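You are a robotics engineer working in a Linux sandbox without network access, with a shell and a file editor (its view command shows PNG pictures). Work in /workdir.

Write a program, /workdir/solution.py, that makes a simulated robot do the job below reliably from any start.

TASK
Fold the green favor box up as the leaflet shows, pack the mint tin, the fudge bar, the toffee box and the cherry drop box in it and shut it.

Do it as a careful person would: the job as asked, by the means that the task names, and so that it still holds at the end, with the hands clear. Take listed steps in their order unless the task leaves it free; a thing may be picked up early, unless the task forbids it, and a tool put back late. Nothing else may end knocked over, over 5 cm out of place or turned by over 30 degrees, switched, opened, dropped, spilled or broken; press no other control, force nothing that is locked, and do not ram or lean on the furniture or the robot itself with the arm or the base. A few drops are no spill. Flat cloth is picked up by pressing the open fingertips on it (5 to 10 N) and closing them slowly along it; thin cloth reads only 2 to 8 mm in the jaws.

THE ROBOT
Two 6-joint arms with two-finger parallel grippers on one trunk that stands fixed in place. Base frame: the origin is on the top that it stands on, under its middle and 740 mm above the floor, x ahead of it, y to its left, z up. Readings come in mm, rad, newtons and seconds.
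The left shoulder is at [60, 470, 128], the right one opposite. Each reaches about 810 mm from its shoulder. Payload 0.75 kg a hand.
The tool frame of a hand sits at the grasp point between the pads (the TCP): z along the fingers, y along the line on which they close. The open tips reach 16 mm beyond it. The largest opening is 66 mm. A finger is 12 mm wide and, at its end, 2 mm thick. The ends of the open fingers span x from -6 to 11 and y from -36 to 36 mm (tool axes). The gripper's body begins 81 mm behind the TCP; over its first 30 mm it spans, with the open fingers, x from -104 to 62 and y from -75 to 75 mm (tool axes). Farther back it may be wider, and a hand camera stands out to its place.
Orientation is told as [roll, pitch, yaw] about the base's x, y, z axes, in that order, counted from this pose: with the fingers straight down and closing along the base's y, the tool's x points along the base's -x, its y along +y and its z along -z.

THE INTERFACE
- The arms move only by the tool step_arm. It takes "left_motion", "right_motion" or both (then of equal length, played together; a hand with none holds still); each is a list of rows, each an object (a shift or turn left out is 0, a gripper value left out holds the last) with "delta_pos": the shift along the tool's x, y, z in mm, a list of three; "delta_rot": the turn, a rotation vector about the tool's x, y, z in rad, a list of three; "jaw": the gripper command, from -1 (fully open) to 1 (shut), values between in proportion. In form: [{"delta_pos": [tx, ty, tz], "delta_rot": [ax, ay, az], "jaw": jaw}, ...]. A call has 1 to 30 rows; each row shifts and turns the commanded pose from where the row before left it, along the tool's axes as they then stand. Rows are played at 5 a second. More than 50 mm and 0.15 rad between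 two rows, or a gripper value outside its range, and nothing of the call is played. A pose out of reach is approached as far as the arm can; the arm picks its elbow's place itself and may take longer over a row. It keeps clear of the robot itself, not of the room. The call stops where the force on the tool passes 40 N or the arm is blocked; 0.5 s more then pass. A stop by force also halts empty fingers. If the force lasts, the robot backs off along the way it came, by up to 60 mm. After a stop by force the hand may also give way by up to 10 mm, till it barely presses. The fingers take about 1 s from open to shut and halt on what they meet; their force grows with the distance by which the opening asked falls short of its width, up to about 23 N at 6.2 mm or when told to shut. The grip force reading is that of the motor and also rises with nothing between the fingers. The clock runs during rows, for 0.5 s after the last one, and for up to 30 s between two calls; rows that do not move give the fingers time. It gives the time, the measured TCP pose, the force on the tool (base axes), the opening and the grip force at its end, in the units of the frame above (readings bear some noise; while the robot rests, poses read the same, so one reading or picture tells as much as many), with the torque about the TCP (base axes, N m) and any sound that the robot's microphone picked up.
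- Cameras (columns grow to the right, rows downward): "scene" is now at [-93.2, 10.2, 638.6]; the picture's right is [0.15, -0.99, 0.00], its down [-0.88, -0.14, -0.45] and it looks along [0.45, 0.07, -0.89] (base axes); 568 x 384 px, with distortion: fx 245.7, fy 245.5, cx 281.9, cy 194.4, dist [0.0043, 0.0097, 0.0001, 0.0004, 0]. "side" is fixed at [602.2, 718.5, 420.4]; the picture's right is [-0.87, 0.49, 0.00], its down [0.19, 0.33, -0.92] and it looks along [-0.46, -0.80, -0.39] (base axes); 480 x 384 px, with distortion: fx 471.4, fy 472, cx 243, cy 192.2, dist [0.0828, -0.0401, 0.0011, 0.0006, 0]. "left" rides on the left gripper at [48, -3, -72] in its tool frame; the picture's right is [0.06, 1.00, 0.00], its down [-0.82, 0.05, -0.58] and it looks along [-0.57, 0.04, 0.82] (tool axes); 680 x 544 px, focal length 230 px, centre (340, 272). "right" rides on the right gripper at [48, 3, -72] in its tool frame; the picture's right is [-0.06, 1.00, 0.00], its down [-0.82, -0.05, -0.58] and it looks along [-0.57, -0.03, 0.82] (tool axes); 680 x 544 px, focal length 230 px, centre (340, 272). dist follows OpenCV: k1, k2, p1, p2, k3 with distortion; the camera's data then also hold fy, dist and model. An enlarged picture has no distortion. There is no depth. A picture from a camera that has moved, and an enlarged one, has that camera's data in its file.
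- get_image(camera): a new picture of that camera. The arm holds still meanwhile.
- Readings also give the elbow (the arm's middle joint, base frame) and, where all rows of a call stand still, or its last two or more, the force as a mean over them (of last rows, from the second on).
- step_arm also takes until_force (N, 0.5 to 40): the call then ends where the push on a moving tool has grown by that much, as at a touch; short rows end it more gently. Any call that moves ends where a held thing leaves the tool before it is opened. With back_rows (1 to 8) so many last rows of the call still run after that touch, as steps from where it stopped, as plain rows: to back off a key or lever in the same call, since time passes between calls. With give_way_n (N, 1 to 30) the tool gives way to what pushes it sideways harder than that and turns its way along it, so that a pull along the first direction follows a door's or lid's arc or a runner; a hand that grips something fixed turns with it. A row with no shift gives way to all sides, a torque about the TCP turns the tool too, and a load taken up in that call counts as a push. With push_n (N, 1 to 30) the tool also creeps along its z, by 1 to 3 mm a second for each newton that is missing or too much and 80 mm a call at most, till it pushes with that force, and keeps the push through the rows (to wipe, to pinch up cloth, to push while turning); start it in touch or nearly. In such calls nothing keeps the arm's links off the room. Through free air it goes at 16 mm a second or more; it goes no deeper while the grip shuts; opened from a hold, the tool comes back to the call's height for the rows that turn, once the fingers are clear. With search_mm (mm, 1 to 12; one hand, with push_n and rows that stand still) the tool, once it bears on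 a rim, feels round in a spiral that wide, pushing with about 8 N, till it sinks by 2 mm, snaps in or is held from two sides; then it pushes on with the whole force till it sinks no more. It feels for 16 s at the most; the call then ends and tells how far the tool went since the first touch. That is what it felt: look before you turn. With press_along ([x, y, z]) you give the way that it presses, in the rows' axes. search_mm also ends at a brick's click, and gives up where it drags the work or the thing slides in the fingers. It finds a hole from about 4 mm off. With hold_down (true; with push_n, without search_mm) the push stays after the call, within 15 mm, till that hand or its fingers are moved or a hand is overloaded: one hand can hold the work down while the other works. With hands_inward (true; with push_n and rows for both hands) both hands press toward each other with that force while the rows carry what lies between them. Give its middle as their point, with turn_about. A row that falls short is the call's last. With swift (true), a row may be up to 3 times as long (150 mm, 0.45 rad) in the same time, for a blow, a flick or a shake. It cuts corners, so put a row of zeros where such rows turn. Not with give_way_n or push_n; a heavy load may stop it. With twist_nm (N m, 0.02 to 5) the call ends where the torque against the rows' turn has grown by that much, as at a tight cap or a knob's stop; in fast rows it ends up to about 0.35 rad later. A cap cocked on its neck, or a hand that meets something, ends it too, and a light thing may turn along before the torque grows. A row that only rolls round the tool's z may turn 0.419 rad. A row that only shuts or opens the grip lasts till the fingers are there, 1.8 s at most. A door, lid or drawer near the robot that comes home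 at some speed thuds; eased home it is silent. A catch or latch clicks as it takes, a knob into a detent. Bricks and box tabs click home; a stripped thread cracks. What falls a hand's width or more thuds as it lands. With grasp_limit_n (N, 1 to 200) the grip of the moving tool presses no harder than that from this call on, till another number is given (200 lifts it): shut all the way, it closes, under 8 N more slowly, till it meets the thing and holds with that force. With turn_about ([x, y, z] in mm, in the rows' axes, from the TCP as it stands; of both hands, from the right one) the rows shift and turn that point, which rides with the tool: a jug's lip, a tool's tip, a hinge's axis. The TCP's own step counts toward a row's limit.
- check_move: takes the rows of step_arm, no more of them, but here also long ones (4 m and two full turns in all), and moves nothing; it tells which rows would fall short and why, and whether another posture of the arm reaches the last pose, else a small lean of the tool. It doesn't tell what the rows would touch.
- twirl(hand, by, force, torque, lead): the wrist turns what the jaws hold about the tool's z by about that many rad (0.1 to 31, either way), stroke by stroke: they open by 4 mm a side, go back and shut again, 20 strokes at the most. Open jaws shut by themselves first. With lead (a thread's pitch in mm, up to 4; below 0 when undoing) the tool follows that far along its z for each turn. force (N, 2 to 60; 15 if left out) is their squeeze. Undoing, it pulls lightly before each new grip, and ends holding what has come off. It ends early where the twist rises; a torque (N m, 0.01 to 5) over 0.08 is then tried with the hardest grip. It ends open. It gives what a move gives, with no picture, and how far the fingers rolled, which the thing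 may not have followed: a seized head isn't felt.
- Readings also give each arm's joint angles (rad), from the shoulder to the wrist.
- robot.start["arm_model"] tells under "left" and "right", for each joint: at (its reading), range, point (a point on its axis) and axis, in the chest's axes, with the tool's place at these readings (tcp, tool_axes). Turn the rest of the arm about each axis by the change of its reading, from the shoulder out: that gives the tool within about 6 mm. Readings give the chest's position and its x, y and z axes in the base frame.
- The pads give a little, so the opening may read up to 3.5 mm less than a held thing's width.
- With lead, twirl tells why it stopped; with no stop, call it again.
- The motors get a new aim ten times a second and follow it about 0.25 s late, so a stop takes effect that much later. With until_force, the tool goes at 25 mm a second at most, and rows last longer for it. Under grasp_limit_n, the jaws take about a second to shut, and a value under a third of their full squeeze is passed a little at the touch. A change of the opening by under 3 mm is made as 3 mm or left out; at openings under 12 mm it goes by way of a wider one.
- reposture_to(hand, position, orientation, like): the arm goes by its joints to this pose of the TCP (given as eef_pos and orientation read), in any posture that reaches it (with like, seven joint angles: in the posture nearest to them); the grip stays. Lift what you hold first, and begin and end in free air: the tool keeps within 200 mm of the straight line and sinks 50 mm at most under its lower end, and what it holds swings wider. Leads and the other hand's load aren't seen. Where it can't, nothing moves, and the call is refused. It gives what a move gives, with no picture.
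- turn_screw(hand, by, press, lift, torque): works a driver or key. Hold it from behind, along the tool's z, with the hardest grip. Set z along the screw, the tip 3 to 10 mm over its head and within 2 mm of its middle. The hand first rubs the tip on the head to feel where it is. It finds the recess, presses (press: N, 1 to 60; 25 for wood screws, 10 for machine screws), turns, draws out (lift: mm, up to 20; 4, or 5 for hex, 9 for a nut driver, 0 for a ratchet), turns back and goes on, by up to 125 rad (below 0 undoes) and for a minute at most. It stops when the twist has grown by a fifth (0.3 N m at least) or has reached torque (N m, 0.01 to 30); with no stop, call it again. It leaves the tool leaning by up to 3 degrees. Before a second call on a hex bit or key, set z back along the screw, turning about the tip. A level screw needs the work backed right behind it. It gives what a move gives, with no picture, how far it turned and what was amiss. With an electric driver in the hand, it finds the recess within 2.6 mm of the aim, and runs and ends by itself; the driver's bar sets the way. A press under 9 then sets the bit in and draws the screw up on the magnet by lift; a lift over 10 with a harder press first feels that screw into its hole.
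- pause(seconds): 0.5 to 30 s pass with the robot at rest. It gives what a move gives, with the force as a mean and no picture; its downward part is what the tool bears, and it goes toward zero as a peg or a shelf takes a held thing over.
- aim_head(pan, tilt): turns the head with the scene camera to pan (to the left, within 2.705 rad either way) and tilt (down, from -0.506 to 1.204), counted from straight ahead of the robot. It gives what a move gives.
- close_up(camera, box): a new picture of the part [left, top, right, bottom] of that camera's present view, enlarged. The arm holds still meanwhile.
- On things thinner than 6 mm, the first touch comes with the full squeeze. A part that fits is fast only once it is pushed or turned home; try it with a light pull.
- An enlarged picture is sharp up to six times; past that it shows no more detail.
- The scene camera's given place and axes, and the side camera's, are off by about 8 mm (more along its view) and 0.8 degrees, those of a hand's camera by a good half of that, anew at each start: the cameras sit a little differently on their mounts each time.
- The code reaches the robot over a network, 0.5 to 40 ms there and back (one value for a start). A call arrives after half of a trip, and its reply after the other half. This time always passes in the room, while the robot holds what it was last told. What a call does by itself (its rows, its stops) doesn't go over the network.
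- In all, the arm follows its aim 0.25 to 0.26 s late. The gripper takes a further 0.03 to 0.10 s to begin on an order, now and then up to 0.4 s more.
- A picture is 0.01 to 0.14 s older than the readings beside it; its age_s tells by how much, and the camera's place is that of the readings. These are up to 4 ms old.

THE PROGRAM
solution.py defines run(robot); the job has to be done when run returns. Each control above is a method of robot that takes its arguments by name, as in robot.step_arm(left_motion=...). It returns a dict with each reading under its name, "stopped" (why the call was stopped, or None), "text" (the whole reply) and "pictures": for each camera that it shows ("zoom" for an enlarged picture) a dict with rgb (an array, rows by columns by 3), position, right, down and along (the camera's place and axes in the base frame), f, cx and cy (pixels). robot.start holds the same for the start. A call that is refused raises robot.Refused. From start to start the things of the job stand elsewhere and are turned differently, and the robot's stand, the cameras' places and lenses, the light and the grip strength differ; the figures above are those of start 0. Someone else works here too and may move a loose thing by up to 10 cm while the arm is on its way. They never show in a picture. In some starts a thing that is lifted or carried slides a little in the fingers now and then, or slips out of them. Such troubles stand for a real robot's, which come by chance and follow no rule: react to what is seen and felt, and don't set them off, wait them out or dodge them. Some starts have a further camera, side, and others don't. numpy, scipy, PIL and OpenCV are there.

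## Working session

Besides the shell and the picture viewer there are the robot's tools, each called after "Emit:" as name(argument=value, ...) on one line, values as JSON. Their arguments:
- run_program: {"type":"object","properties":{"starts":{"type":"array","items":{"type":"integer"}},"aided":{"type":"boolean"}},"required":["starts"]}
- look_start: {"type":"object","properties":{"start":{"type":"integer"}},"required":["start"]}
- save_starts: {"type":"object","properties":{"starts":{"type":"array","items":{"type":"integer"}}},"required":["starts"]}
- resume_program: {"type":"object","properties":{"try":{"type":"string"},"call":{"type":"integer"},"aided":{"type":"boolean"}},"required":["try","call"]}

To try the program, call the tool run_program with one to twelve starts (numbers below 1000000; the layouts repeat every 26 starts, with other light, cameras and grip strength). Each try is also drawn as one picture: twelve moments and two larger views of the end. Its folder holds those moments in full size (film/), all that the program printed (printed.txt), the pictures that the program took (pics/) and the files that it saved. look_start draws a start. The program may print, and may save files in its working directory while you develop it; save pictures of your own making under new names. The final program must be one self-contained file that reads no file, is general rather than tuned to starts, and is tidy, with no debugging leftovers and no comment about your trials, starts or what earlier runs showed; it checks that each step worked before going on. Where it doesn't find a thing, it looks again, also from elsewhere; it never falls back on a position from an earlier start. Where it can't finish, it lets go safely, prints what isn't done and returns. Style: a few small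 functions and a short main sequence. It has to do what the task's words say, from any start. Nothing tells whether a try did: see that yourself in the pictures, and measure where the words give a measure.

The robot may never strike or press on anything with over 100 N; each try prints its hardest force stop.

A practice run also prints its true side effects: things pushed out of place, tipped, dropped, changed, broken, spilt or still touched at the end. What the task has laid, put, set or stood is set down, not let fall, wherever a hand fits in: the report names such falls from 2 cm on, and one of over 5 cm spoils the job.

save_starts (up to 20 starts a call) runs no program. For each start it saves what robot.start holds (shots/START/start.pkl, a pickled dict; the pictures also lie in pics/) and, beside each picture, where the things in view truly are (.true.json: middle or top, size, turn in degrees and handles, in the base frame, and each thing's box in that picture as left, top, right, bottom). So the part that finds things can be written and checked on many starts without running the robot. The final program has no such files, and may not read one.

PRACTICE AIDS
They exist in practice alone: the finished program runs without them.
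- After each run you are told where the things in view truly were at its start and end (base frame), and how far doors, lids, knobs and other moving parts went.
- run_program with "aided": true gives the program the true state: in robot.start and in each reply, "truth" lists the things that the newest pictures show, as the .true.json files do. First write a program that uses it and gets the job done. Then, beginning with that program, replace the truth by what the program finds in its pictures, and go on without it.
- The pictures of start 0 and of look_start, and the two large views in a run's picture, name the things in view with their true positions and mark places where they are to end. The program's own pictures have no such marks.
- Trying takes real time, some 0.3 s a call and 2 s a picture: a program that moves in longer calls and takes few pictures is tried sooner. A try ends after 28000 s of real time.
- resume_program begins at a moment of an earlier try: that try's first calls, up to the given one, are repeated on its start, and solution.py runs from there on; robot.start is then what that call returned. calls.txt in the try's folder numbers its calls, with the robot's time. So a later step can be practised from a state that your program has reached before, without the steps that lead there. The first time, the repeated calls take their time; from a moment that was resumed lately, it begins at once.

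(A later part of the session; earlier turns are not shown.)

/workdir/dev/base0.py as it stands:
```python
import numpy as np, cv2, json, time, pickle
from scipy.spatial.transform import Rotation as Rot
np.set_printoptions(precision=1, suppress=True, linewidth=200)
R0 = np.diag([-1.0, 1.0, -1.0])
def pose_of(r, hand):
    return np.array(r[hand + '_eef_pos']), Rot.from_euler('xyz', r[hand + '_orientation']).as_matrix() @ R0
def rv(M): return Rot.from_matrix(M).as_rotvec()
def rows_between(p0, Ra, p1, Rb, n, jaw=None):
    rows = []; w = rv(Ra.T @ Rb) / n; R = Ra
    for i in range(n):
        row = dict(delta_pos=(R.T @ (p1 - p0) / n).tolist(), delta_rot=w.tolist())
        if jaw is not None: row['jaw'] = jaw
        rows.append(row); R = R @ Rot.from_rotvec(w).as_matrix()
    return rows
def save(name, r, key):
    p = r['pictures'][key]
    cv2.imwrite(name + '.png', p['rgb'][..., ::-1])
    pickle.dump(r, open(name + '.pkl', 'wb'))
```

```bash
cd /workdir; cat >> dev/base0.py <<'EOF'
LOG = open('log.txt', 'w')
def log(*a):
    print(*a, file=LOG); LOG.flush()
class Chain:
    def __init__(self, start, hand):
        m = start['arm_model'][hand]; idx = [0, 1, 3, 4, 5, 6]
        base = np.array(start['chest position'])
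        self.at = np.array(m['at'])[idx]; self.range = np.array(m['range'])[idx]
        self.point = np.array(m['point'])[idx] + base
        self.axis = np.array(m['axis'])[idx]; self.axis /= np.linalg.norm(self.axis, axis=1)[:, None]
        self.tcp = np.array(m['tcp']) + base
        self.R = Rot.from_matrix(np.array(m['tool_axes']).T).as_matrix()
    def fk(self, q, jac=False):
        R = np.eye(3); t = np.zeros(3); ax = []; pt = []
        for a, p, d in zip(self.axis, self.point, q - self.at):
            ax.append(R @ a); pt.append(R @ p + t)
            S = cv2.Rodrigues(a * d)[0]
            t = t + R @ (p - S @ p); R = R @ S
        p = R @ self.tcp + t
        if not jac: return p, R @ self.R
        ax = np.array(ax)
        return p, R @ self.R, np.vstack([np.cross(ax, p - np.array(pt)).T, ax.T])
    def ik(self, p, R, q):
        q = q.copy()
        for _ in range(40):
            a, A, J = self.fk(q, True)
            e = np.r_[p - a, 200 * rv(R @ A.T)]
            if np.abs(e).max() < 0.01: break
            J[3:] *= 200
            d = np.linalg.solve(J.T @ J + 4 * np.eye(6), J.T @ e)
            q += d * min(1, 0.4 / np.abs(d).max())
        return q
def eul(r, p, y): return Rot.from_euler('xyz', np.radians([r, p, y])).as_matrix() @ R0
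class Simple:
    def __init__(self, robot):
        self.robot = robot; self.r = robot.start
        self.cmd = {h: pose_of(self.r, h) for h in ('left', 'right')}
    def go(self, speed=25, jaw=None, **goal):
        n = max(int(np.ceil(max(np.linalg.norm(np.array(g[0]) - self.cmd[h][0]) / speed, np.linalg.norm(rv(g[1].T @ self.cmd[h][1])) / 0.12, 1))) for h, g in goal.items())
        rows = {h: rows_between(*self.cmd[h], np.array(g[0], float), g[1], n, jaw) for h, g in goal.items()}
        for i in range(0, n, 30):
            self.r = self.robot.step_arm(**{h + '_motion': v[i:i + 30] for h, v in rows.items()})
            if self.r['stopped']: log('STOP', self.r['stopped'])
        for h, g in goal.items(): self.cmd[h] = (np.array(g[0], float), g[1])
        return self.r
def project(p, X):
    d = np.atleast_2d(X) - p['position']
    z = d @ p['along']
    return np.c_[p['cx'] + p['f'] * (d @ p['right']) / z, p['cy'] + p['f'] * (d @ p['down']) / z]
EOF
cat dev/base0.py > solution.py; cat >> solution.py <<'EOF'
def run(robot):
    S = Simple(robot)
    k = 0
    for y in (140, 195, 250):
        for x in (310, 365, 420, 475):
            save('t%d' % k, robot.close_up(camera='scene', box=[x - 48, y + 18 - 32, x + 48, y + 18 + 32]), 'zoom'); k += 1
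    save('whole', robot.close_up(camera='scene', box=[150, 140, 400, 330]), 'zoom')
    side = robot.start['pictures']['side']
    P = np.array([330., 300, 200])
    for name, yaw, jaw in (('f0', 0, -1), ('f1', 90, -1), ('f2', 90, 1), ('f3', 0, 1)):
        d = side['position'] - P
        az = np.degrees(np.arctan2(d[1], d[0])); el = np.degrees(np.arctan2(d[2], np.hypot(d[0], d[1])))
        R = Rot.from_euler('ZY', [az, -el], degrees=True).as_matrix() @ eul(0, 0, -yaw)
        S.go(left=(P, R), jaw=jaw); S.go(left=(P, R), jaw=jaw); S.go(left=(P, R), jaw=jaw)
        c = project(side, P - 20 * R[:, 2])[0]
        save(name, robot.close_up(camera='side', box=[c[0] - 60, c[1] - 48, c[0] + 60, c[1] + 48]), 'zoom')
        c = project(side, P - 90 * R[:, 2])[0]
        save(name + 'w', robot.close_up(camera='side', box=[c[0] - 150, c[1] - 120, c[0] + 150, c[1] + 120]), 'zoom')
        save(name + 'h', robot.get_image(camera='left'), 'left')
EOF
sed -i 's/for y in (140, 195, 250)/for y in (170, 220, 270)/; s/for x in (310, 365, 420, 475)/for x in (215, 275, 335)/' solution.py
```

```text
(no output)
```

Emit:
run_program(starts=[5])

```text
start 5: the program crashed; ended at 5 s after 15 calls; force stops 0; side effects: none; picture: runs/006_start5/film.png
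truly, at the start (base frame, mm): green favor box middle [274.0, 98.0, 2.0], turned 115.0 degrees; mint tin middle [182.0, -308.0, 9.0], turned 54.0 degrees; green favor box inside top [271.0, 96.0, 3.0], turned 115.0 degrees; fudge bar middle [301.0, -346.0, 9.0], turned -158.0 degrees; toffee box middle [295.0, 372.0, 9.0], turned -5.0 degrees; cherry drop box middle [77.0, 316.0, 9.0], turned 61.0 degrees; green favor box left inner wall middle [351.0, -64.0, 2.0], turned to 0.0 degrees (shut 90.0, open 0.0); green favor box left wall top middle [338.0, -37.0, 2.0], turned to 0.0 degrees (shut 90.0, open 0.0); green favor box left outer wall middle [326.0, -10.0, 2.0], turned to -0.0 degrees (shut 90.0, open 0.0); green favor box left back ear middle [251.0, -38.0, 2.0], turned to 0.0 degrees (shut 90.0, open 0.0); green favor box left front ear middle [394.0, 29.0, 2.0], turned to -0.0 degrees (shut 90.0, open 0.0); green favor box left lid wing middle [172.0, -62.0, 2.0], turned to 0.0 degrees (shut 90.0, open 0.0); green favor box back wall middle [201.0, 64.0, 2.0], turned to -0.0 degrees (shut 90.0, open 0.0); green favor box front wall middle [347.0, 132.0, 2.0], turned to 0.0 degrees (shut 90.0, open 0.0); green favor box right front ear middle [297.0, 234.0, 2.0], turned to -0.0 degrees (shut 90.0, open 0.0); green favor box right outer wall middle [223.0, 207.0, 2.0], turned to -0.0 degrees (shut 90.0, open 0.0)
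truly, at the end (base frame, mm): green favor box middle [274.0, 98.0, 2.0], turned 115.0 degrees; mint tin middle [182.0, -308.0, 9.0], turned 54.0 degrees; green favor box inside top [271.0, 96.0, 3.0], turned 115.0 degrees; fudge bar middle [301.0, -346.0, 9.0], turned -158.0 degrees; toffee box middle [295.0, 372.0, 9.0], turned -5.0 degrees; cherry drop box middle [77.0, 316.0, 9.0], turned 61.0 degrees; green favor box left inner wall middle [351.0, -64.0, 2.0], turned to 0.0 degrees (shut 90.0, open 0.0); green favor box left wall top middle [338.0, -37.0, 2.0], turned to 0.0 degrees (shut 90.0, open 0.0); green favor box right front ear middle [297.0, 234.0, 2.0], turned to -0.0 degrees (shut 90.0, open 0.0); green favor box left outer wall middle [326.0, -10.0, 2.0], turned to -0.0 degrees (shut 90.0, open 0.0); green favor box left back ear middle [251.0, -38.0, 2.0], turned to 0.0 degrees (shut 90.0, open 0.0); green favor box left front ear middle [394.0, 29.0, 2.0], turned to -0.0 degrees (shut 90.0, open 0.0); green favor box right wall top middle [210.0, 234.0, 2.0], turned to 0.0 degrees (shut 90.0, open 0.0); green favor box right inner wall middle [198.0, 260.0, 2.0], turned to 0.0 degrees (shut 90.0, open 0.0); green favor box right outer wall middle [223.0, 207.0, 2.0], turned to -0.0 degrees (shut 90.0, open 0.0); green favor box front wall middle [347.0, 132.0, 2.0], turned to 0.0 degrees (shut 90.0, open 0.0)
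truly, parts that move: green favor box left inner wall turns from 90 (shut) to 0 (open) degrees: 0 at the start, 0 to 0 on the way, 0 at the end; green favor box left wall top turns from 90 (shut) to 0 (open) degrees: 0 at the start, 0 to 0 on the way, 0 at the end; green favor box left outer wall turns from 90 (shut) to 0 (open) degrees: -0 at the start, -0 to -0 on the way, -0 at the end; green favor box left back ear turns from 90 (shut) to 0 (open) degrees: 0 at the start, 0 to 0 on the way, 0 at the end; green favor box left front ear turns from 90 (shut) to 0 (open) degrees: -0 at the start, -0 to -0 on the way, -0 at the end; green favor box left lid wing turns from 90 (shut) to 0 (open) degrees: 0 at the start, 0 to 0 on the way, 0 at the end; green favor box back wall turns from 90 (shut) to 0 (open) degrees: -0 at the start, -0 to -0 on the way, -0 at the end; green favor box front wall turns from 90 (shut) to 0 (open) degrees: 0 at the start, 0 to 0 on the way, 0 at the end
Traceback (most recent call last):
  File "solution.py", line 85, in run
    save(name + 'w', robot.close_up(camera='side', box=[c[0] - 150, c[1] - 120, c[0] + 150, c[1] + 120]), 'zoom')
                     ~~~~~~~~~~~~~~^^^^^^^^^^^^^^^^^^^^^^^^^^^^^^^^^^^^^^^^^^^^^^^^^^^^^^^^^^^^^^^^^^^^^
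Refused: -56.02917940576987 is not a number from 0 to 384
```

```bash
cd /workdir; cd $(ls -d runs/* | tail -1); pwd; cat log.txt; python3 -c "
import cv2, numpy as np
ims=[cv2.imread('f%d.png'%i) for i in range(4)]; w=[cv2.imread('f%dw.png'%i) for i in range(4)]; h=[cv2.resize(cv2.imread('f%dh.png'%i),(480,384)) for i in range(4)]
cv2.imwrite('/workdir/tmp/v.png',np.vstack([np.hstack(ims),np.hstack(w),np.hstack(h)]))
"
```

```text
/workdir/runs/006_start5[ WARN:0@0.010] global loadsave.cpp:275 findDecoder imread_('f1.png'): can't open/read file: check file path/integrity
[ WARN:0@0.010] global loadsave.cpp:275 findDecoder imread_('f2.png'): can't open/read file: check file path/integrity
[ WARN:0@0.010] global loadsave.cpp:275 findDecoder imread_('f3.png'): can't open/read file: check file path/integrity
[ WARN:0@0.010] global loadsave.cpp:275 findDecoder imread_('f0w.png'): can't open/read file: check file path/integrity
[ WARN:0@0.010] global loadsave.cpp:275 findDecoder imread_('f1w.png'): can't open/read file: check file path/integrity
[ WARN:0@0.010] global loadsave.cpp:275 findDecoder imread_('f2w.png'): can't open/read file: check file path/integrity
[ WARN:0@0.010] global loadsave.cpp:275 findDecoder imread_('f3w.png'): can't open/read file: check file path/integrity
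[ WARN:0@0.010] global loadsave.cpp:275 findDecoder imread_('f0h.png'): can't open/read file: check file path/integrity
Traceback (most recent call last):
  File "<string>", line 3, in <module>
    ims=[cv2.imread('f%d.png'%i) for i in range(4)]; w=[cv2.imread('f%dw.png'%i) for i in range(4)]; h=[cv2.resize(cv2.imread('f%dh.png'%i),(480,384)) for i in range(4)]
                                                                                                        ~~~~~~~~~~^^^^^^^^^^^^^^^^^^^^^^^^^^^^^^^^^^^^
cv2.error: OpenCV(4.12.0) /io/opencv/modules/imgproc/src/resize.cpp:4208: error: (-215:Assertion failed) !ssize.empty() in function 'resize'
```

View /workdir/tmp/v.png

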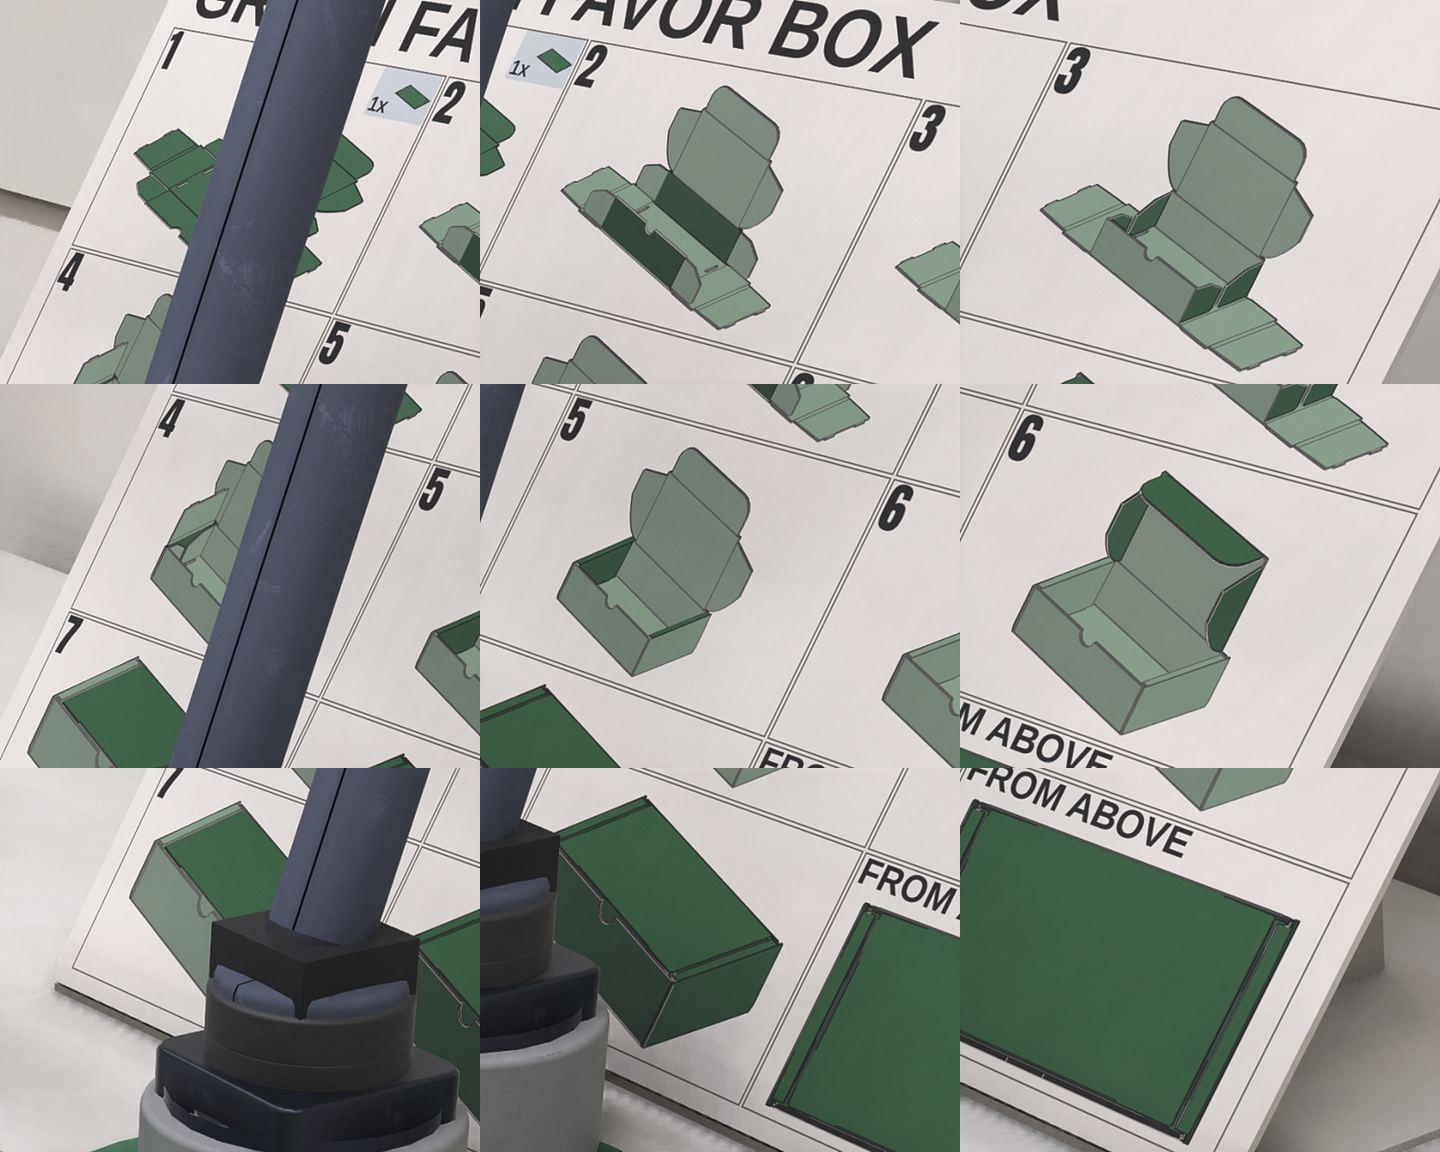

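```bash
cd /workdir; cat >> dev/base0.py <<'EOF'
def zoom_at(robot, cam, pic, X, w):
    H, W = pic['rgb'].shape[:2]
    c = project(pic, X)[0]; h = w * H / W
    x = float(np.clip(c[0] - w / 2, 0, W - w)); y = float(np.clip(c[1] - h / 2, 0, H - h))
    return robot.close_up(camera=cam, box=[x, y, x + w, y + h])
EOF
cat dev/base0.py > solution.py; cat >> solution.py <<'EOF'
def run(robot):
    S = Simple(robot)
    side = robot.start['pictures']['side']
    P = np.array([300., 250, 130])
    for name, yaw, jaw in (('f0', 0, -1), ('f1', 90, -1), ('f2', 90, 1), ('f3', 0, 1)):
        d = side['position'] - P
        az = np.degrees(np.arctan2(d[1], d[0])); el = np.degrees(np.arctan2(d[2], np.hypot(d[0], d[1])))
        R = Rot.from_euler('ZY', [az, -el], degrees=True).as_matrix() @ eul(0, 0, -yaw)
        S.go(left=(P, R), jaw=jaw); S.go(left=(P, R), jaw=jaw); S.go(left=(P, R), jaw=jaw)
        save(name, zoom_at(robot, 'side', side, P - 25 * R[:, 2], 110), 'zoom')
        save(name + 'w', zoom_at(robot, 'side', side, P - 90 * R[:, 2], 280), 'zoom')
        save(name + 'h', robot.get_image(camera='left'), 'left')
EOF
cat > dev/rect.py <<'EOF'
import pickle, numpy as np, cv2, glob
def project(p, X):
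    d = X - p['position']; z = d @ p['along']
    return np.stack([p['cx'] + p['f'] * (d @ p['right']) / z, p['cy'] + p['f'] * (d @ p['down']) / z], -1)
s=3.0
u,v=np.meshgrid(np.arange(-280,130,1/s),np.arange(-220,220,1/s),indexing='ij')
a=np.radians(25); X=np.stack([274+u*np.cos(a)-v*np.sin(a),98+u*np.sin(a)+v*np.cos(a),0*u+3],-1)
acc=np.zeros(u.shape+(3,)); W=np.zeros(u.shape)
for f in ['whole']+['t%d'%i for i in range(9)]:
    p=pickle.load(open(f'runs/006_start5/{f}.pkl','rb'))['pictures']['zoom']
    m=project(p,X).astype(np.float32)-0.5
    w=cv2.remap(np.ones(p['rgb'].shape[:2],np.float32),m[...,0],m[...,1],cv2.INTER_LINEAR)>0.999
    w=w*(1e-3 if f=='whole' else 1)
    acc+=cv2.remap(p['rgb'],m[...,0],m[...,1],cv2.INTER_CUBIC)*w[...,None]; W+=w
im=(acc/np.maximum(W,1e-9)[...,None]).astype(np.uint8)
np.save('tmp/rect.npy',im)
im=im[...,::-1].copy()
for k in range(-280,130,20): cv2.putText(im,str(k),(0,int((k+280)*s)+4),0,0.4,(0,0,255)); cv2.line(im,(35,int((k+280)*s)),(45,int((k+280)*s)),(0,0,255))
for k in range(-220,220,20): cv2.putText(im,str(k),(int((k+220)*s)-12,12),0,0.4,(0,0,255)); cv2.line(im,(int((k+220)*s),15),(int((k+220)*s),25),(0,0,255))
cv2.imwrite('tmp/rect.png',im)
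EOF
python3 dev/rect.py
```

```text
(no output)
```

Emit:
run_program(starts=[5])

```text
start 5: the program ran to its end; ended at 18 s after 24 calls; force stops 0; side effects: none; picture: runs/007_start5/film.png
truly, at the start (base frame, mm): green favor box middle [274.0, 98.0, 2.0], turned 115.0 degrees; mint tin middle [182.0, -308.0, 9.0], turned 54.0 degrees; green favor box inside top [271.0, 96.0, 3.0], turned 115.0 degrees; fudge bar middle [301.0, -346.0, 9.0], turned -158.0 degrees; toffee box middle [295.0, 372.0, 9.0], turned -5.0 degrees; cherry drop box middle [77.0, 316.0, 9.0], turned 61.0 degrees; green favor box left inner wall middle [351.0, -64.0, 2.0], turned to 0.0 degrees (shut 90.0, open 0.0); green favor box left wall top middle [338.0, -37.0, 2.0], turned to 0.0 degrees (shut 90.0, open 0.0); green favor box left outer wall middle [326.0, -10.0, 2.0], turned to -0.0 degrees (shut 90.0, open 0.0); green favor box left back ear middle [251.0, -38.0, 2.0], turned to 0.0 degrees (shut 90.0, open 0.0); green favor box left front ear middle [394.0, 29.0, 2.0], turned to -0.0 degrees (shut 90.0, open 0.0); green favor box left lid wing middle [172.0, -62.0, 2.0], turned to 0.0 degrees (shut 90.0, open 0.0); green favor box back wall middle [201.0, 64.0, 2.0], turned to -0.0 degrees (shut 90.0, open 0.0); green favor box front wall middle [347.0, 132.0, 2.0], turned to 0.0 degrees (shut 90.0, open 0.0); green favor box right front ear middle [297.0, 234.0, 2.0], turned to -0.0 degrees (shut 90.0, open 0.0); green favor box right outer wall middle [223.0, 207.0, 2.0], turned to -0.0 degrees (shut 90.0, open 0.0)
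truly, at the end (base frame, mm): green favor box middle [274.0, 98.0, 2.0], turned 115.0 degrees; mint tin middle [182.0, -308.0, 9.0], turned 54.0 degrees; green favor box inside top [271.0, 96.0, 3.0], turned 115.0 degrees; fudge bar middle [301.0, -346.0, 9.0], turned -158.0 degrees; toffee box middle [295.0, 372.0, 9.0], turned -5.0 degrees; cherry drop box middle [77.0, 316.0, 9.0], turned 61.0 degrees; green favor box right front ear middle [297.0, 234.0, 2.0], turned to -0.0 degrees (shut 90.0, open 0.0); green favor box right outer wall middle [223.0, 207.0, 2.0], turned to -0.0 degrees (shut 90.0, open 0.0); green favor box right wall top middle [210.0, 234.0, 2.0], turned to 0.0 degrees (shut 90.0, open 0.0); green favor box right inner wall middle [198.0, 260.0, 2.0], turned to 0.0 degrees (shut 90.0, open 0.0); green favor box front wall middle [347.0, 132.0, 2.0], turned to 0.0 degrees (shut 90.0, open 0.0); green favor box left inner wall middle [351.0, -64.0, 2.0], turned to 0.0 degrees (shut 90.0, open 0.0); green favor box left wall top middle [338.0, -37.0, 2.0], turned to 0.0 degrees (shut 90.0, open 0.0); green favor box right back ear middle [154.0, 167.0, 2.0], turned to 0.0 degrees (shut 90.0, open 0.0); green favor box left outer wall middle [326.0, -10.0, 2.0], turned to -0.0 degrees (shut 90.0, open 0.0); green favor box left back ear middle [251.0, -38.0, 2.0], turned to 0.0 degrees (shut 90.0, open 0.0)
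truly, parts that move: green favor box left inner wall turns from 90 (shut) to 0 (open) degrees: 0 at the start, 0 to 0 on the way, 0 at the end; green favor box left wall top turns from 90 (shut) to 0 (open) degrees: 0 at the start, 0 to 0 on the way, 0 at the end; green favor box left outer wall turns from 90 (shut) to 0 (open) degrees: -0 at the start, -0 to -0 on the way, -0 at the end; green favor box left back ear turns from 90 (shut) to 0 (open) degrees: 0 at the start, 0 to 0 on the way, 0 at the end; green favor box left front ear turns from 90 (shut) to 0 (open) degrees: -0 at the start, -0 to -0 on the way, -0 at the end; green favor box left lid wing turns from 90 (shut) to 0 (open) degrees: 0 at the start, 0 to 0 on the way, 0 at the end; green favor box back wall turns from 90 (shut) to 0 (open) degrees: -0 at the start, -0 to -0 on the way, -0 at the end; green favor box front wall turns from 90 (shut) to 0 (open) degrees: 0 at the start, 0 to 0 on the way, 0 at the end
```

```bash
cd /workdir; cd $(ls -d runs/* | tail -1); pwd; cat log.txt; python3 -c "
import cv2, numpy as np
ims=[cv2.imread('f%d.png'%i) for i in range(4)]; w=[cv2.imread('f%dw.png'%i) for i in range(4)]; h=[cv2.resize(cv2.imread('f%dh.png'%i),(480,384)) for i in range(4)]
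cv2.imwrite('/workdir/tmp/v.png',(255*(np.vstack([np.hstack(ims),np.hstack(w),np.hstack(h)])/255.)**0.6).astype(np.uint8))
"
```

```text
/workdir/runs/007_start5
```

View /workdir/tmp/v.png

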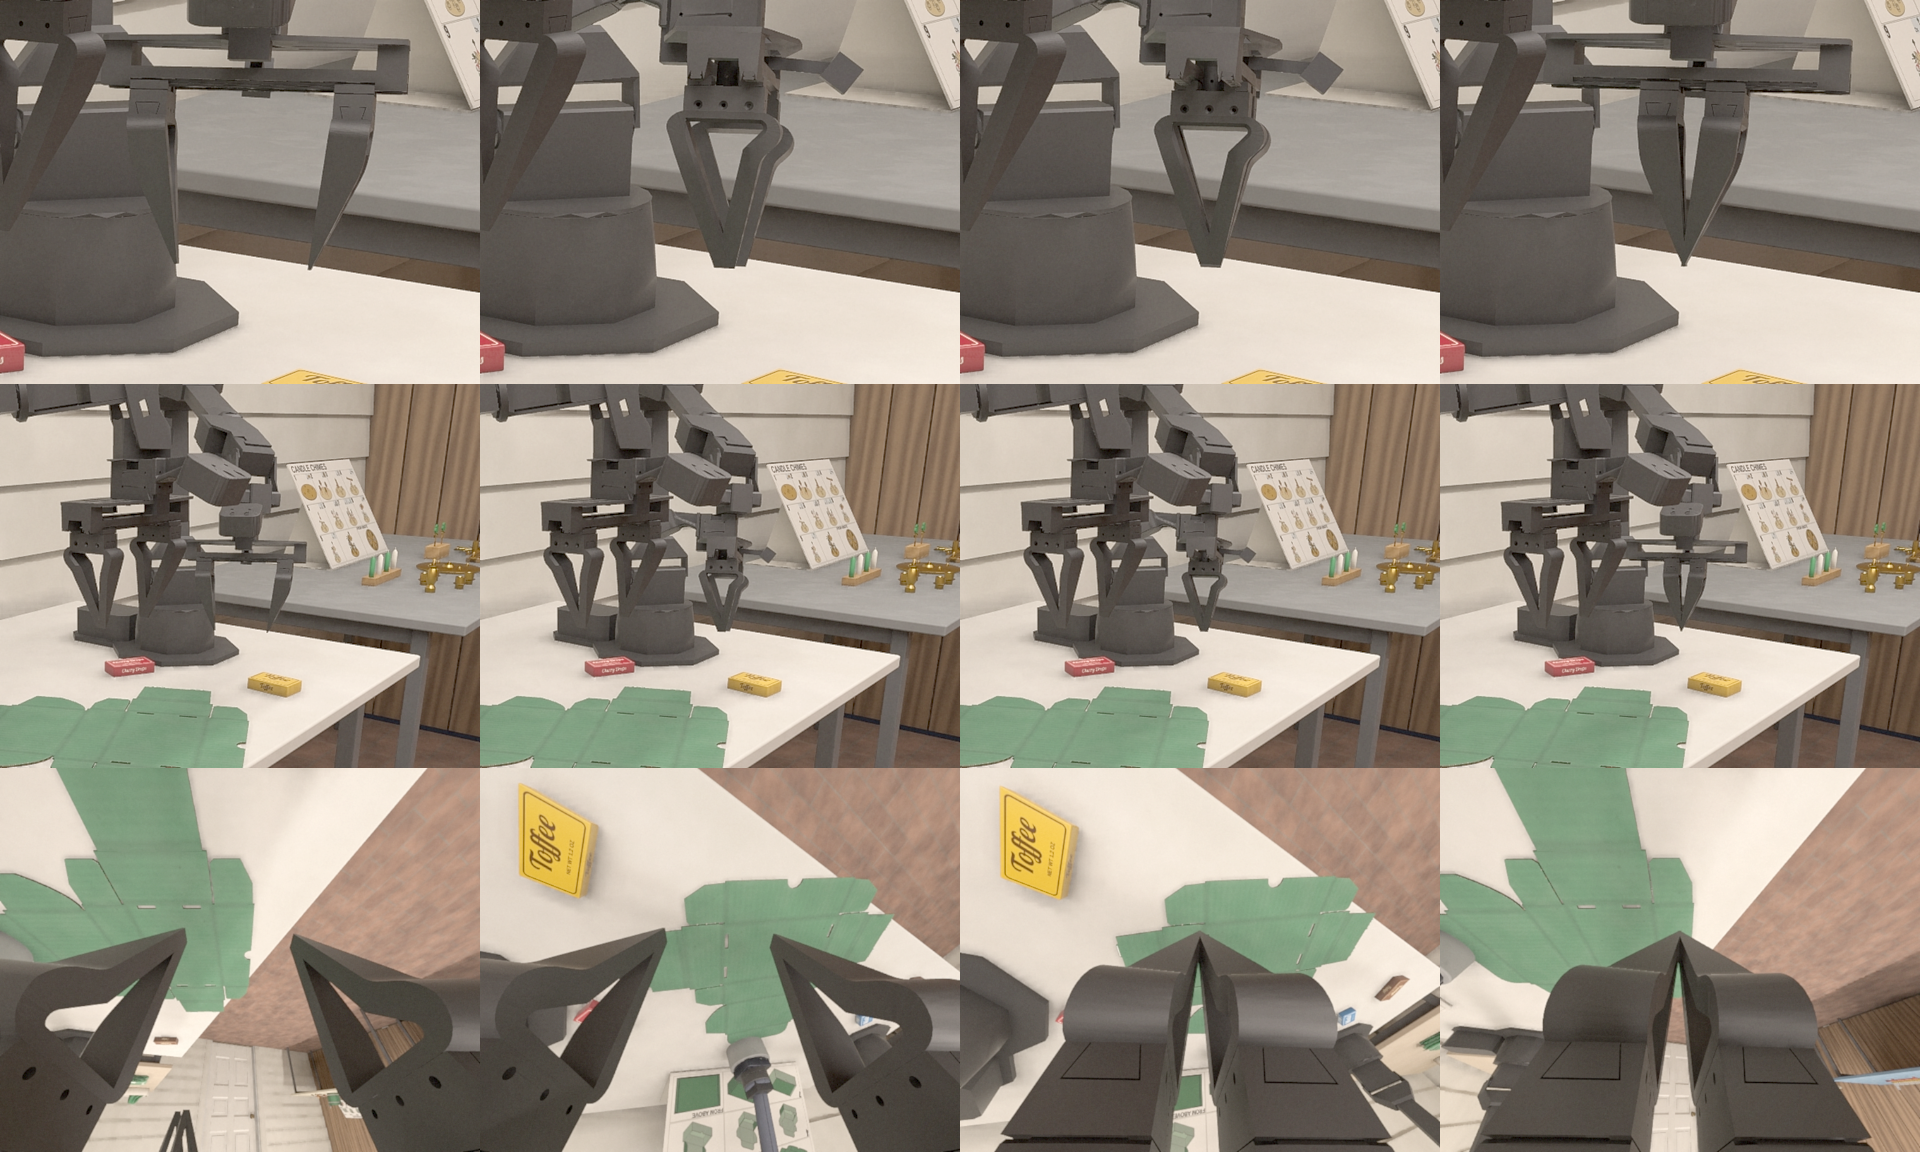

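View /workdir/tmp/rect.png

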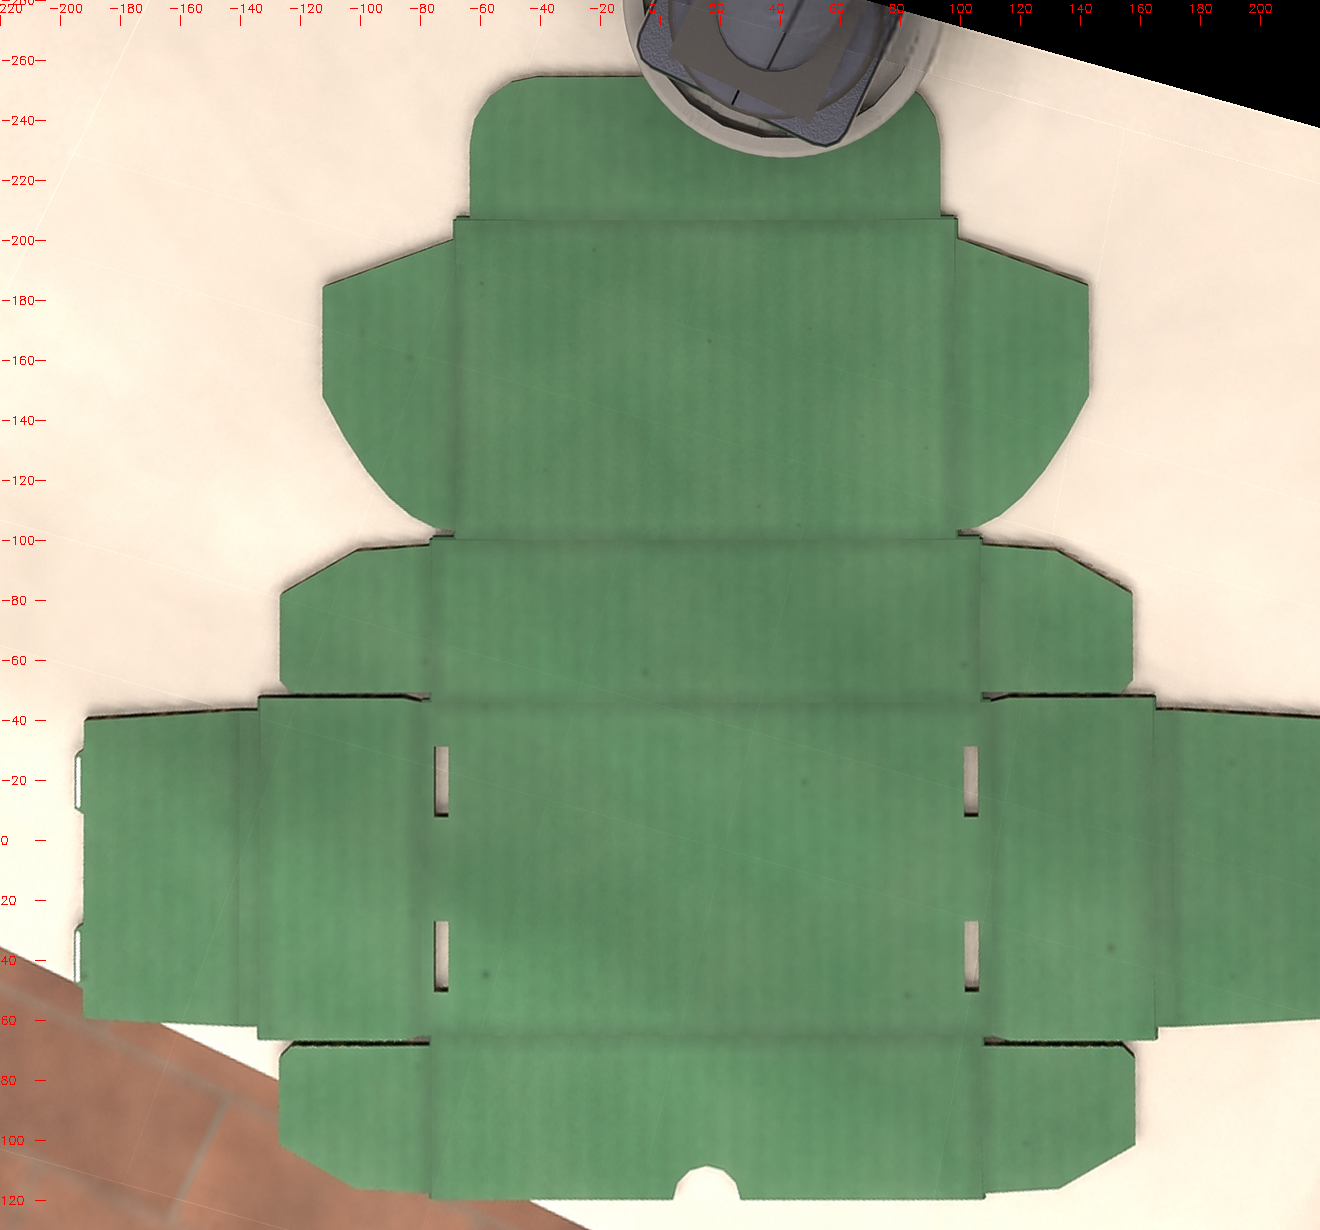

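```bash
cd /workdir; cat >> dev/base0.py <<'EOF'
def aim(z, y):
    z = np.array(z, float); z /= np.linalg.norm(z)
    y = np.array(y, float); y -= z * (y @ z); y /= np.linalg.norm(y)
    return np.c_[np.cross(y, z), y, z]
def rotv(v): return cv2.Rodrigues(np.array(v, float))[0]
EOF
cat dev/base0.py > solution.py; cat >> solution.py <<'EOF'
def run(robot):
    S = Simple(robot)
    rng = np.random.default_rng(1)
    ch = {h: Chain(robot.start, h) for h in ('left', 'right')}
    q = {h: ch[h].at.copy() for h in ch}
    data = []
    S.go(left=((260, 220, 200), eul(0, 0, -60)), right=((260, -200, 200), eul(0, 0, 60)))
    for k in range(24):
        goal = {}
        for h, s in (('left', 1), ('right', -1)):
            while True:
                p = np.array([rng.uniform(170, 340), s * rng.uniform(125, 230), rng.uniform(70, 190)])
                az = np.radians(-s * 80 + rng.uniform(-50, 50)); t = np.radians(rng.uniform(0, 55))
                R = Rot.from_euler('z', az).as_matrix() @ Rot.from_euler('y', -t).as_matrix() @ R0 @ rotv([0, 0, rng.uniform(-1.7, 1.7) + (np.pi * (k >= 16) * 0.4 * s)])
                cam = p + R @ [48, 0, -72]; d = np.array([200, 20, 0]) - cam; d = R.T @ d / np.linalg.norm(d)
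                qq = ch[h].ik(p, R, ch[h].ik(*S.cmd[h], q[h]))
                if d @ [-0.25, 0, 0.97] > 0.72 and np.linalg.norm(ch[h].fk(qq)[0] - p) < 1 and qq[4] > 0.35 and (np.abs(qq) < 2.7).all(): break
            goal[h] = (p, R); q[h] = qq
        prev = dict(S.cmd)
        r = S.go(**goal)
        data.append(dict(r=r, cmd=dict(S.cmd), prev=prev, left=robot.get_image(camera='left'), right=robot.get_image(camera='right')))
    pickle.dump((robot.start, data), open('data.pkl', 'wb'))
EOF
```

```text
(no output)
```

Emit:
run_program(starts=[0,24], aided=true)

```text
start 0: the program ran to its end; ended at 85 s after 73 calls; force stops 0; side effects: none; picture: runs/008_start0/film.png
truly, at the start (base frame, mm): green favor box middle [226.0, 27.0, 2.0], turned 99.0 degrees; mint tin middle [181.0, -317.0, 9.0], turned -153.0 degrees; green favor box inside top [222.0, 26.0, 3.0], turned 99.0 degrees; fudge bar middle [175.0, -209.0, 9.0], turned -44.0 degrees; toffee box middle [221.0, 351.0, 9.0], turned 131.0 degrees; cherry drop box middle [89.0, 242.0, 9.0], turned -93.0 degrees; green favor box left front ear middle [322.0, -72.0, 2.0], turned to -0.0 degrees (shut 90.0, open 0.0); green favor box left outer wall middle [245.0, -92.0, 2.0], turned to -0.0 degrees (shut 90.0, open 0.0); green favor box left wall top middle [250.0, -121.0, 2.0], turned to 0.0 degrees (shut 90.0, open 0.0); green favor box left inner wall middle [254.0, -150.0, 2.0], turned to 0.0 degrees (shut 90.0, open 0.0); green favor box front wall middle [305.0, 40.0, 2.0], turned to 0.0 degrees (shut 90.0, open 0.0); green favor box right front ear middle [286.0, 152.0, 2.0], turned to -0.0 degrees (shut 90.0, open 0.0); green favor box left back ear middle [166.0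, -98.0, 2.0], turned to 0.0 degrees (shut 90.0, open 0.0); green favor box right inner wall middle [197.0, 204.0, 2.0], turned to 0.0 degrees (shut 90.0, open 0.0); green favor box right wall top middle [202.0, 175.0, 2.0], turned to 0.0 degrees (shut 90.0, open 0.0); green favor box back wall middle [146.0, 14.0, 2.0], turned to -0.0 degrees (shut 90.0, open 0.0)
truly, at the end (base frame, mm): green favor box middle [226.0, 27.0, 2.0], turned 99.0 degrees; mint tin middle [181.0, -317.0, 9.0], turned -153.0 degrees; green favor box inside top [222.0, 26.0, 3.0], turned 99.0 degrees; fudge bar middle [175.0, -209.0, 9.0], turned -44.0 degrees; toffee box middle [221.0, 351.0, 9.0], turned 131.0 degrees; cherry drop box middle [89.0, 242.0, 9.0], turned -93.0 degrees; green favor box right inner wall middle [197.0, 204.0, 2.0], turned to 0.0 degrees (shut 90.0, open 0.0); green favor box right wall top middle [202.0, 175.0, 2.0], turned to 0.0 degrees (shut 90.0, open 0.0); green favor box right outer wall middle [207.0, 145.0, 2.0], turned to -0.0 degrees (shut 90.0, open 0.0); green favor box right front ear middle [286.0, 152.0, 2.0], turned to -0.0 degrees (shut 90.0, open 0.0); green favor box right back ear middle [130.0, 126.0, 2.0], turned to 0.0 degrees (shut 90.0, open 0.0); green favor box left inner wall middle [254.0, -150.0, 2.0], turned to 0.0 degrees (shut 90.0, open 0.0); green favor box left wall top middle [250.0, -121.0, 2.0], turned to 0.0 degrees (shut 90.0, open 0.0); green favor box left front ear middle [322.0, -72.0, 2.0], turned to -0.0 degrees (shut 90.0, open 0.0); green favor box left outer wall middle [245.0, -92.0, 2.0], turned to -0.0 degrees (shut 90.0, open 0.0); green favor box left back ear middle [166.0, -98.0, 2.0], turned to 0.0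 degrees (shut 90.0, open 0.0)
truly, parts that move: green favor box left front ear turns from 90 (shut) to 0 (open) degrees: -0 at the start, -0 to -0 on the way, -0 at the end; green favor box left outer wall turns from 90 (shut) to 0 (open) degrees: -0 at the start, -0 to -0 on the way, -0 at the end; green favor box left wall top turns from 90 (shut) to 0 (open) degrees: 0 at the start, 0 to 0 on the way, 0 at the end; green favor box left inner wall turns from 90 (shut) to 0 (open) degrees: 0 at the start, 0 to 0 on the way, 0 at the end; green favor box front wall turns from 90 (shut) to 0 (open) degrees: 0 at the start, 0 to 0 on the way, 0 at the end; green favor box right front ear turns from 90 (shut) to 0 (open) degrees: -0 at the start, -0 to -0 on the way, -0 at the end; green favor box left back ear turns from 90 (shut) to 0 (open) degrees: 0 at the start, 0 to 0 on the way, 0 at the end; green favor box right inner wall turns from 90 (shut) to 0 (open) degrees: 0 at the start, 0 to 0 on the way, 0 at the end

start 24: the program ran to its end; ended at 86 s after 73 calls; force stops 0; side effects: none; picture: runs/008_start24/film.png
truly, at the start (base frame, mm): green favor box middle [223.0, -11.0, 2.0], turned 93.0 degrees; mint tin middle [26.0, -306.0, 9.0], turned 116.0 degrees; green favor box inside top [219.0, -11.0, 3.0], turned 93.0 degrees; fudge bar middle [167.0, -274.0, 9.0], turned -66.0 degrees; toffee box middle [62.0, 231.0, 9.0], turned -8.0 degrees; cherry drop box middle [72.0, 339.0, 9.0], turned 111.0 degrees; green favor box left front ear middle [308.0, -120.0, 2.0], turned to -0.0 degrees (shut 90.0, open 0.0); green favor box right front ear middle [296.0, 107.0, 2.0], turned to -0.0 degrees (shut 90.0, open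 0.0); green favor box left outer wall middle [230.0, -131.0, 2.0], turned to -0.0 degrees (shut 90.0, open 0.0); green favor box left wall top middle [231.0, -161.0, 2.0], turned to 0.0 degrees (shut 90.0, open 0.0); green favor box left inner wall middle [233.0, -190.0, 2.0], turned to 0.0 degrees (shut 90.0, open 0.0); green favor box right outer wall middle [216.0, 109.0, 2.0], turned to -0.0 degrees (shut 90.0, open 0.0); green favor box right wall top middle [215.0, 139.0, 2.0], turned to 0.0 degrees (shut 90.0, open 0.0); green favor box front wall middle [303.0, -7.0, 2.0], turned to 0.0 degrees (shut 90.0, open 0.0); green favor box right inner wall middle [213.0, 168.0, 2.0], turned to 0.0 degrees (shut 90.0, open 0.0); green favor box left back ear middle [150.0, -129.0, 2.0], turned to 0.0 degrees (shut 90.0, open 0.0)
truly, at the end (base frame, mm): green favor box middle [223.0, -11.0, 2.0], turned 93.0 degrees; mint tin middle [26.0, -306.0, 9.0], turned 116.0 degrees; green favor box inside top [219.0, -11.0, 3.0], turned 93.0 degrees; fudge bar middle [167.0, -274.0, 9.0], turned -66.0 degrees; toffee box middle [62.0, 231.0, 9.0], turned -8.0 degrees; cherry drop box middle [72.0, 339.0, 9.0], turned 111.0 degrees; green favor box right inner wall middle [213.0, 168.0, 2.0], turned to 0.0 degrees (shut 90.0, open 0.0); green favor box right wall top middle [215.0, 139.0, 2.0], turned to 0.0 degrees (shut 90.0, open 0.0); green favor box right outer wall middle [216.0, 109.0, 2.0], turned to -0.0 degrees (shut 90.0, open 0.0); green favor box right back ear middle [138.0, 98.0, 2.0], turned to 0.0 degrees (shut 90.0, open 0.0); green favor box right front ear middle [296.0, 107.0, 2.0], turned to -0.0 degrees (shut 90.0, open 0.0); green favor box left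 front ear middle [308.0, -120.0, 2.0], turned to -0.0 degrees (shut 90.0, open 0.0); green favor box left outer wall middle [230.0, -131.0, 2.0], turned to -0.0 degrees (shut 90.0, open 0.0); green favor box left wall top middle [231.0, -161.0, 2.0], turned to 0.0 degrees (shut 90.0, open 0.0); green favor box left inner wall middle [233.0, -190.0, 2.0], turned to 0.0 degrees (shut 90.0, open 0.0); green favor box right lid wing middle [57.0, 81.0, 2.0], turned to 0.0 degrees (shut 90.0, open 0.0)
truly, parts that move: green favor box left front ear turns from 90 (shut) to 0 (open) degrees: -0 at the start, -0 to -0 on the way, -0 at the end; green favor box right front ear turns from 90 (shut) to 0 (open) degrees: -0 at the start, -0 to -0 on the way, -0 at the end; green favor box left outer wall turns from 90 (shut) to 0 (open) degrees: -0 at the start, -0 to -0 on the way, -0 at the end; green favor box left wall top turns from 90 (shut) to 0 (open) degrees: 0 at the start, 0 to 0 on the way, 0 at the end; green favor box left inner wall turns from 90 (shut) to 0 (open) degrees: 0 at the start, 0 to 0 on the way, 0 at the end; green favor box right outer wall turns from 90 (shut) to 0 (open) degrees: -0 at the start, -0 to -0 on the way, -0 at the end; green favor box right wall top turns from 90 (shut) to 0 (open) degrees: 0 at the start, 0 to 0 on the way, 0 at the end; green favor box front wall turns from 90 (shut) to 0 (open) degrees: 0 at the start, 0 to 0 on the way, 0 at the end
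```

```bash
cd /workdir; ls runs; cat runs/00[89]*/log.txt
```

```text
003_start0
004_start0
005_start0
006_start5
007_start5
008_start0
008_start24
```

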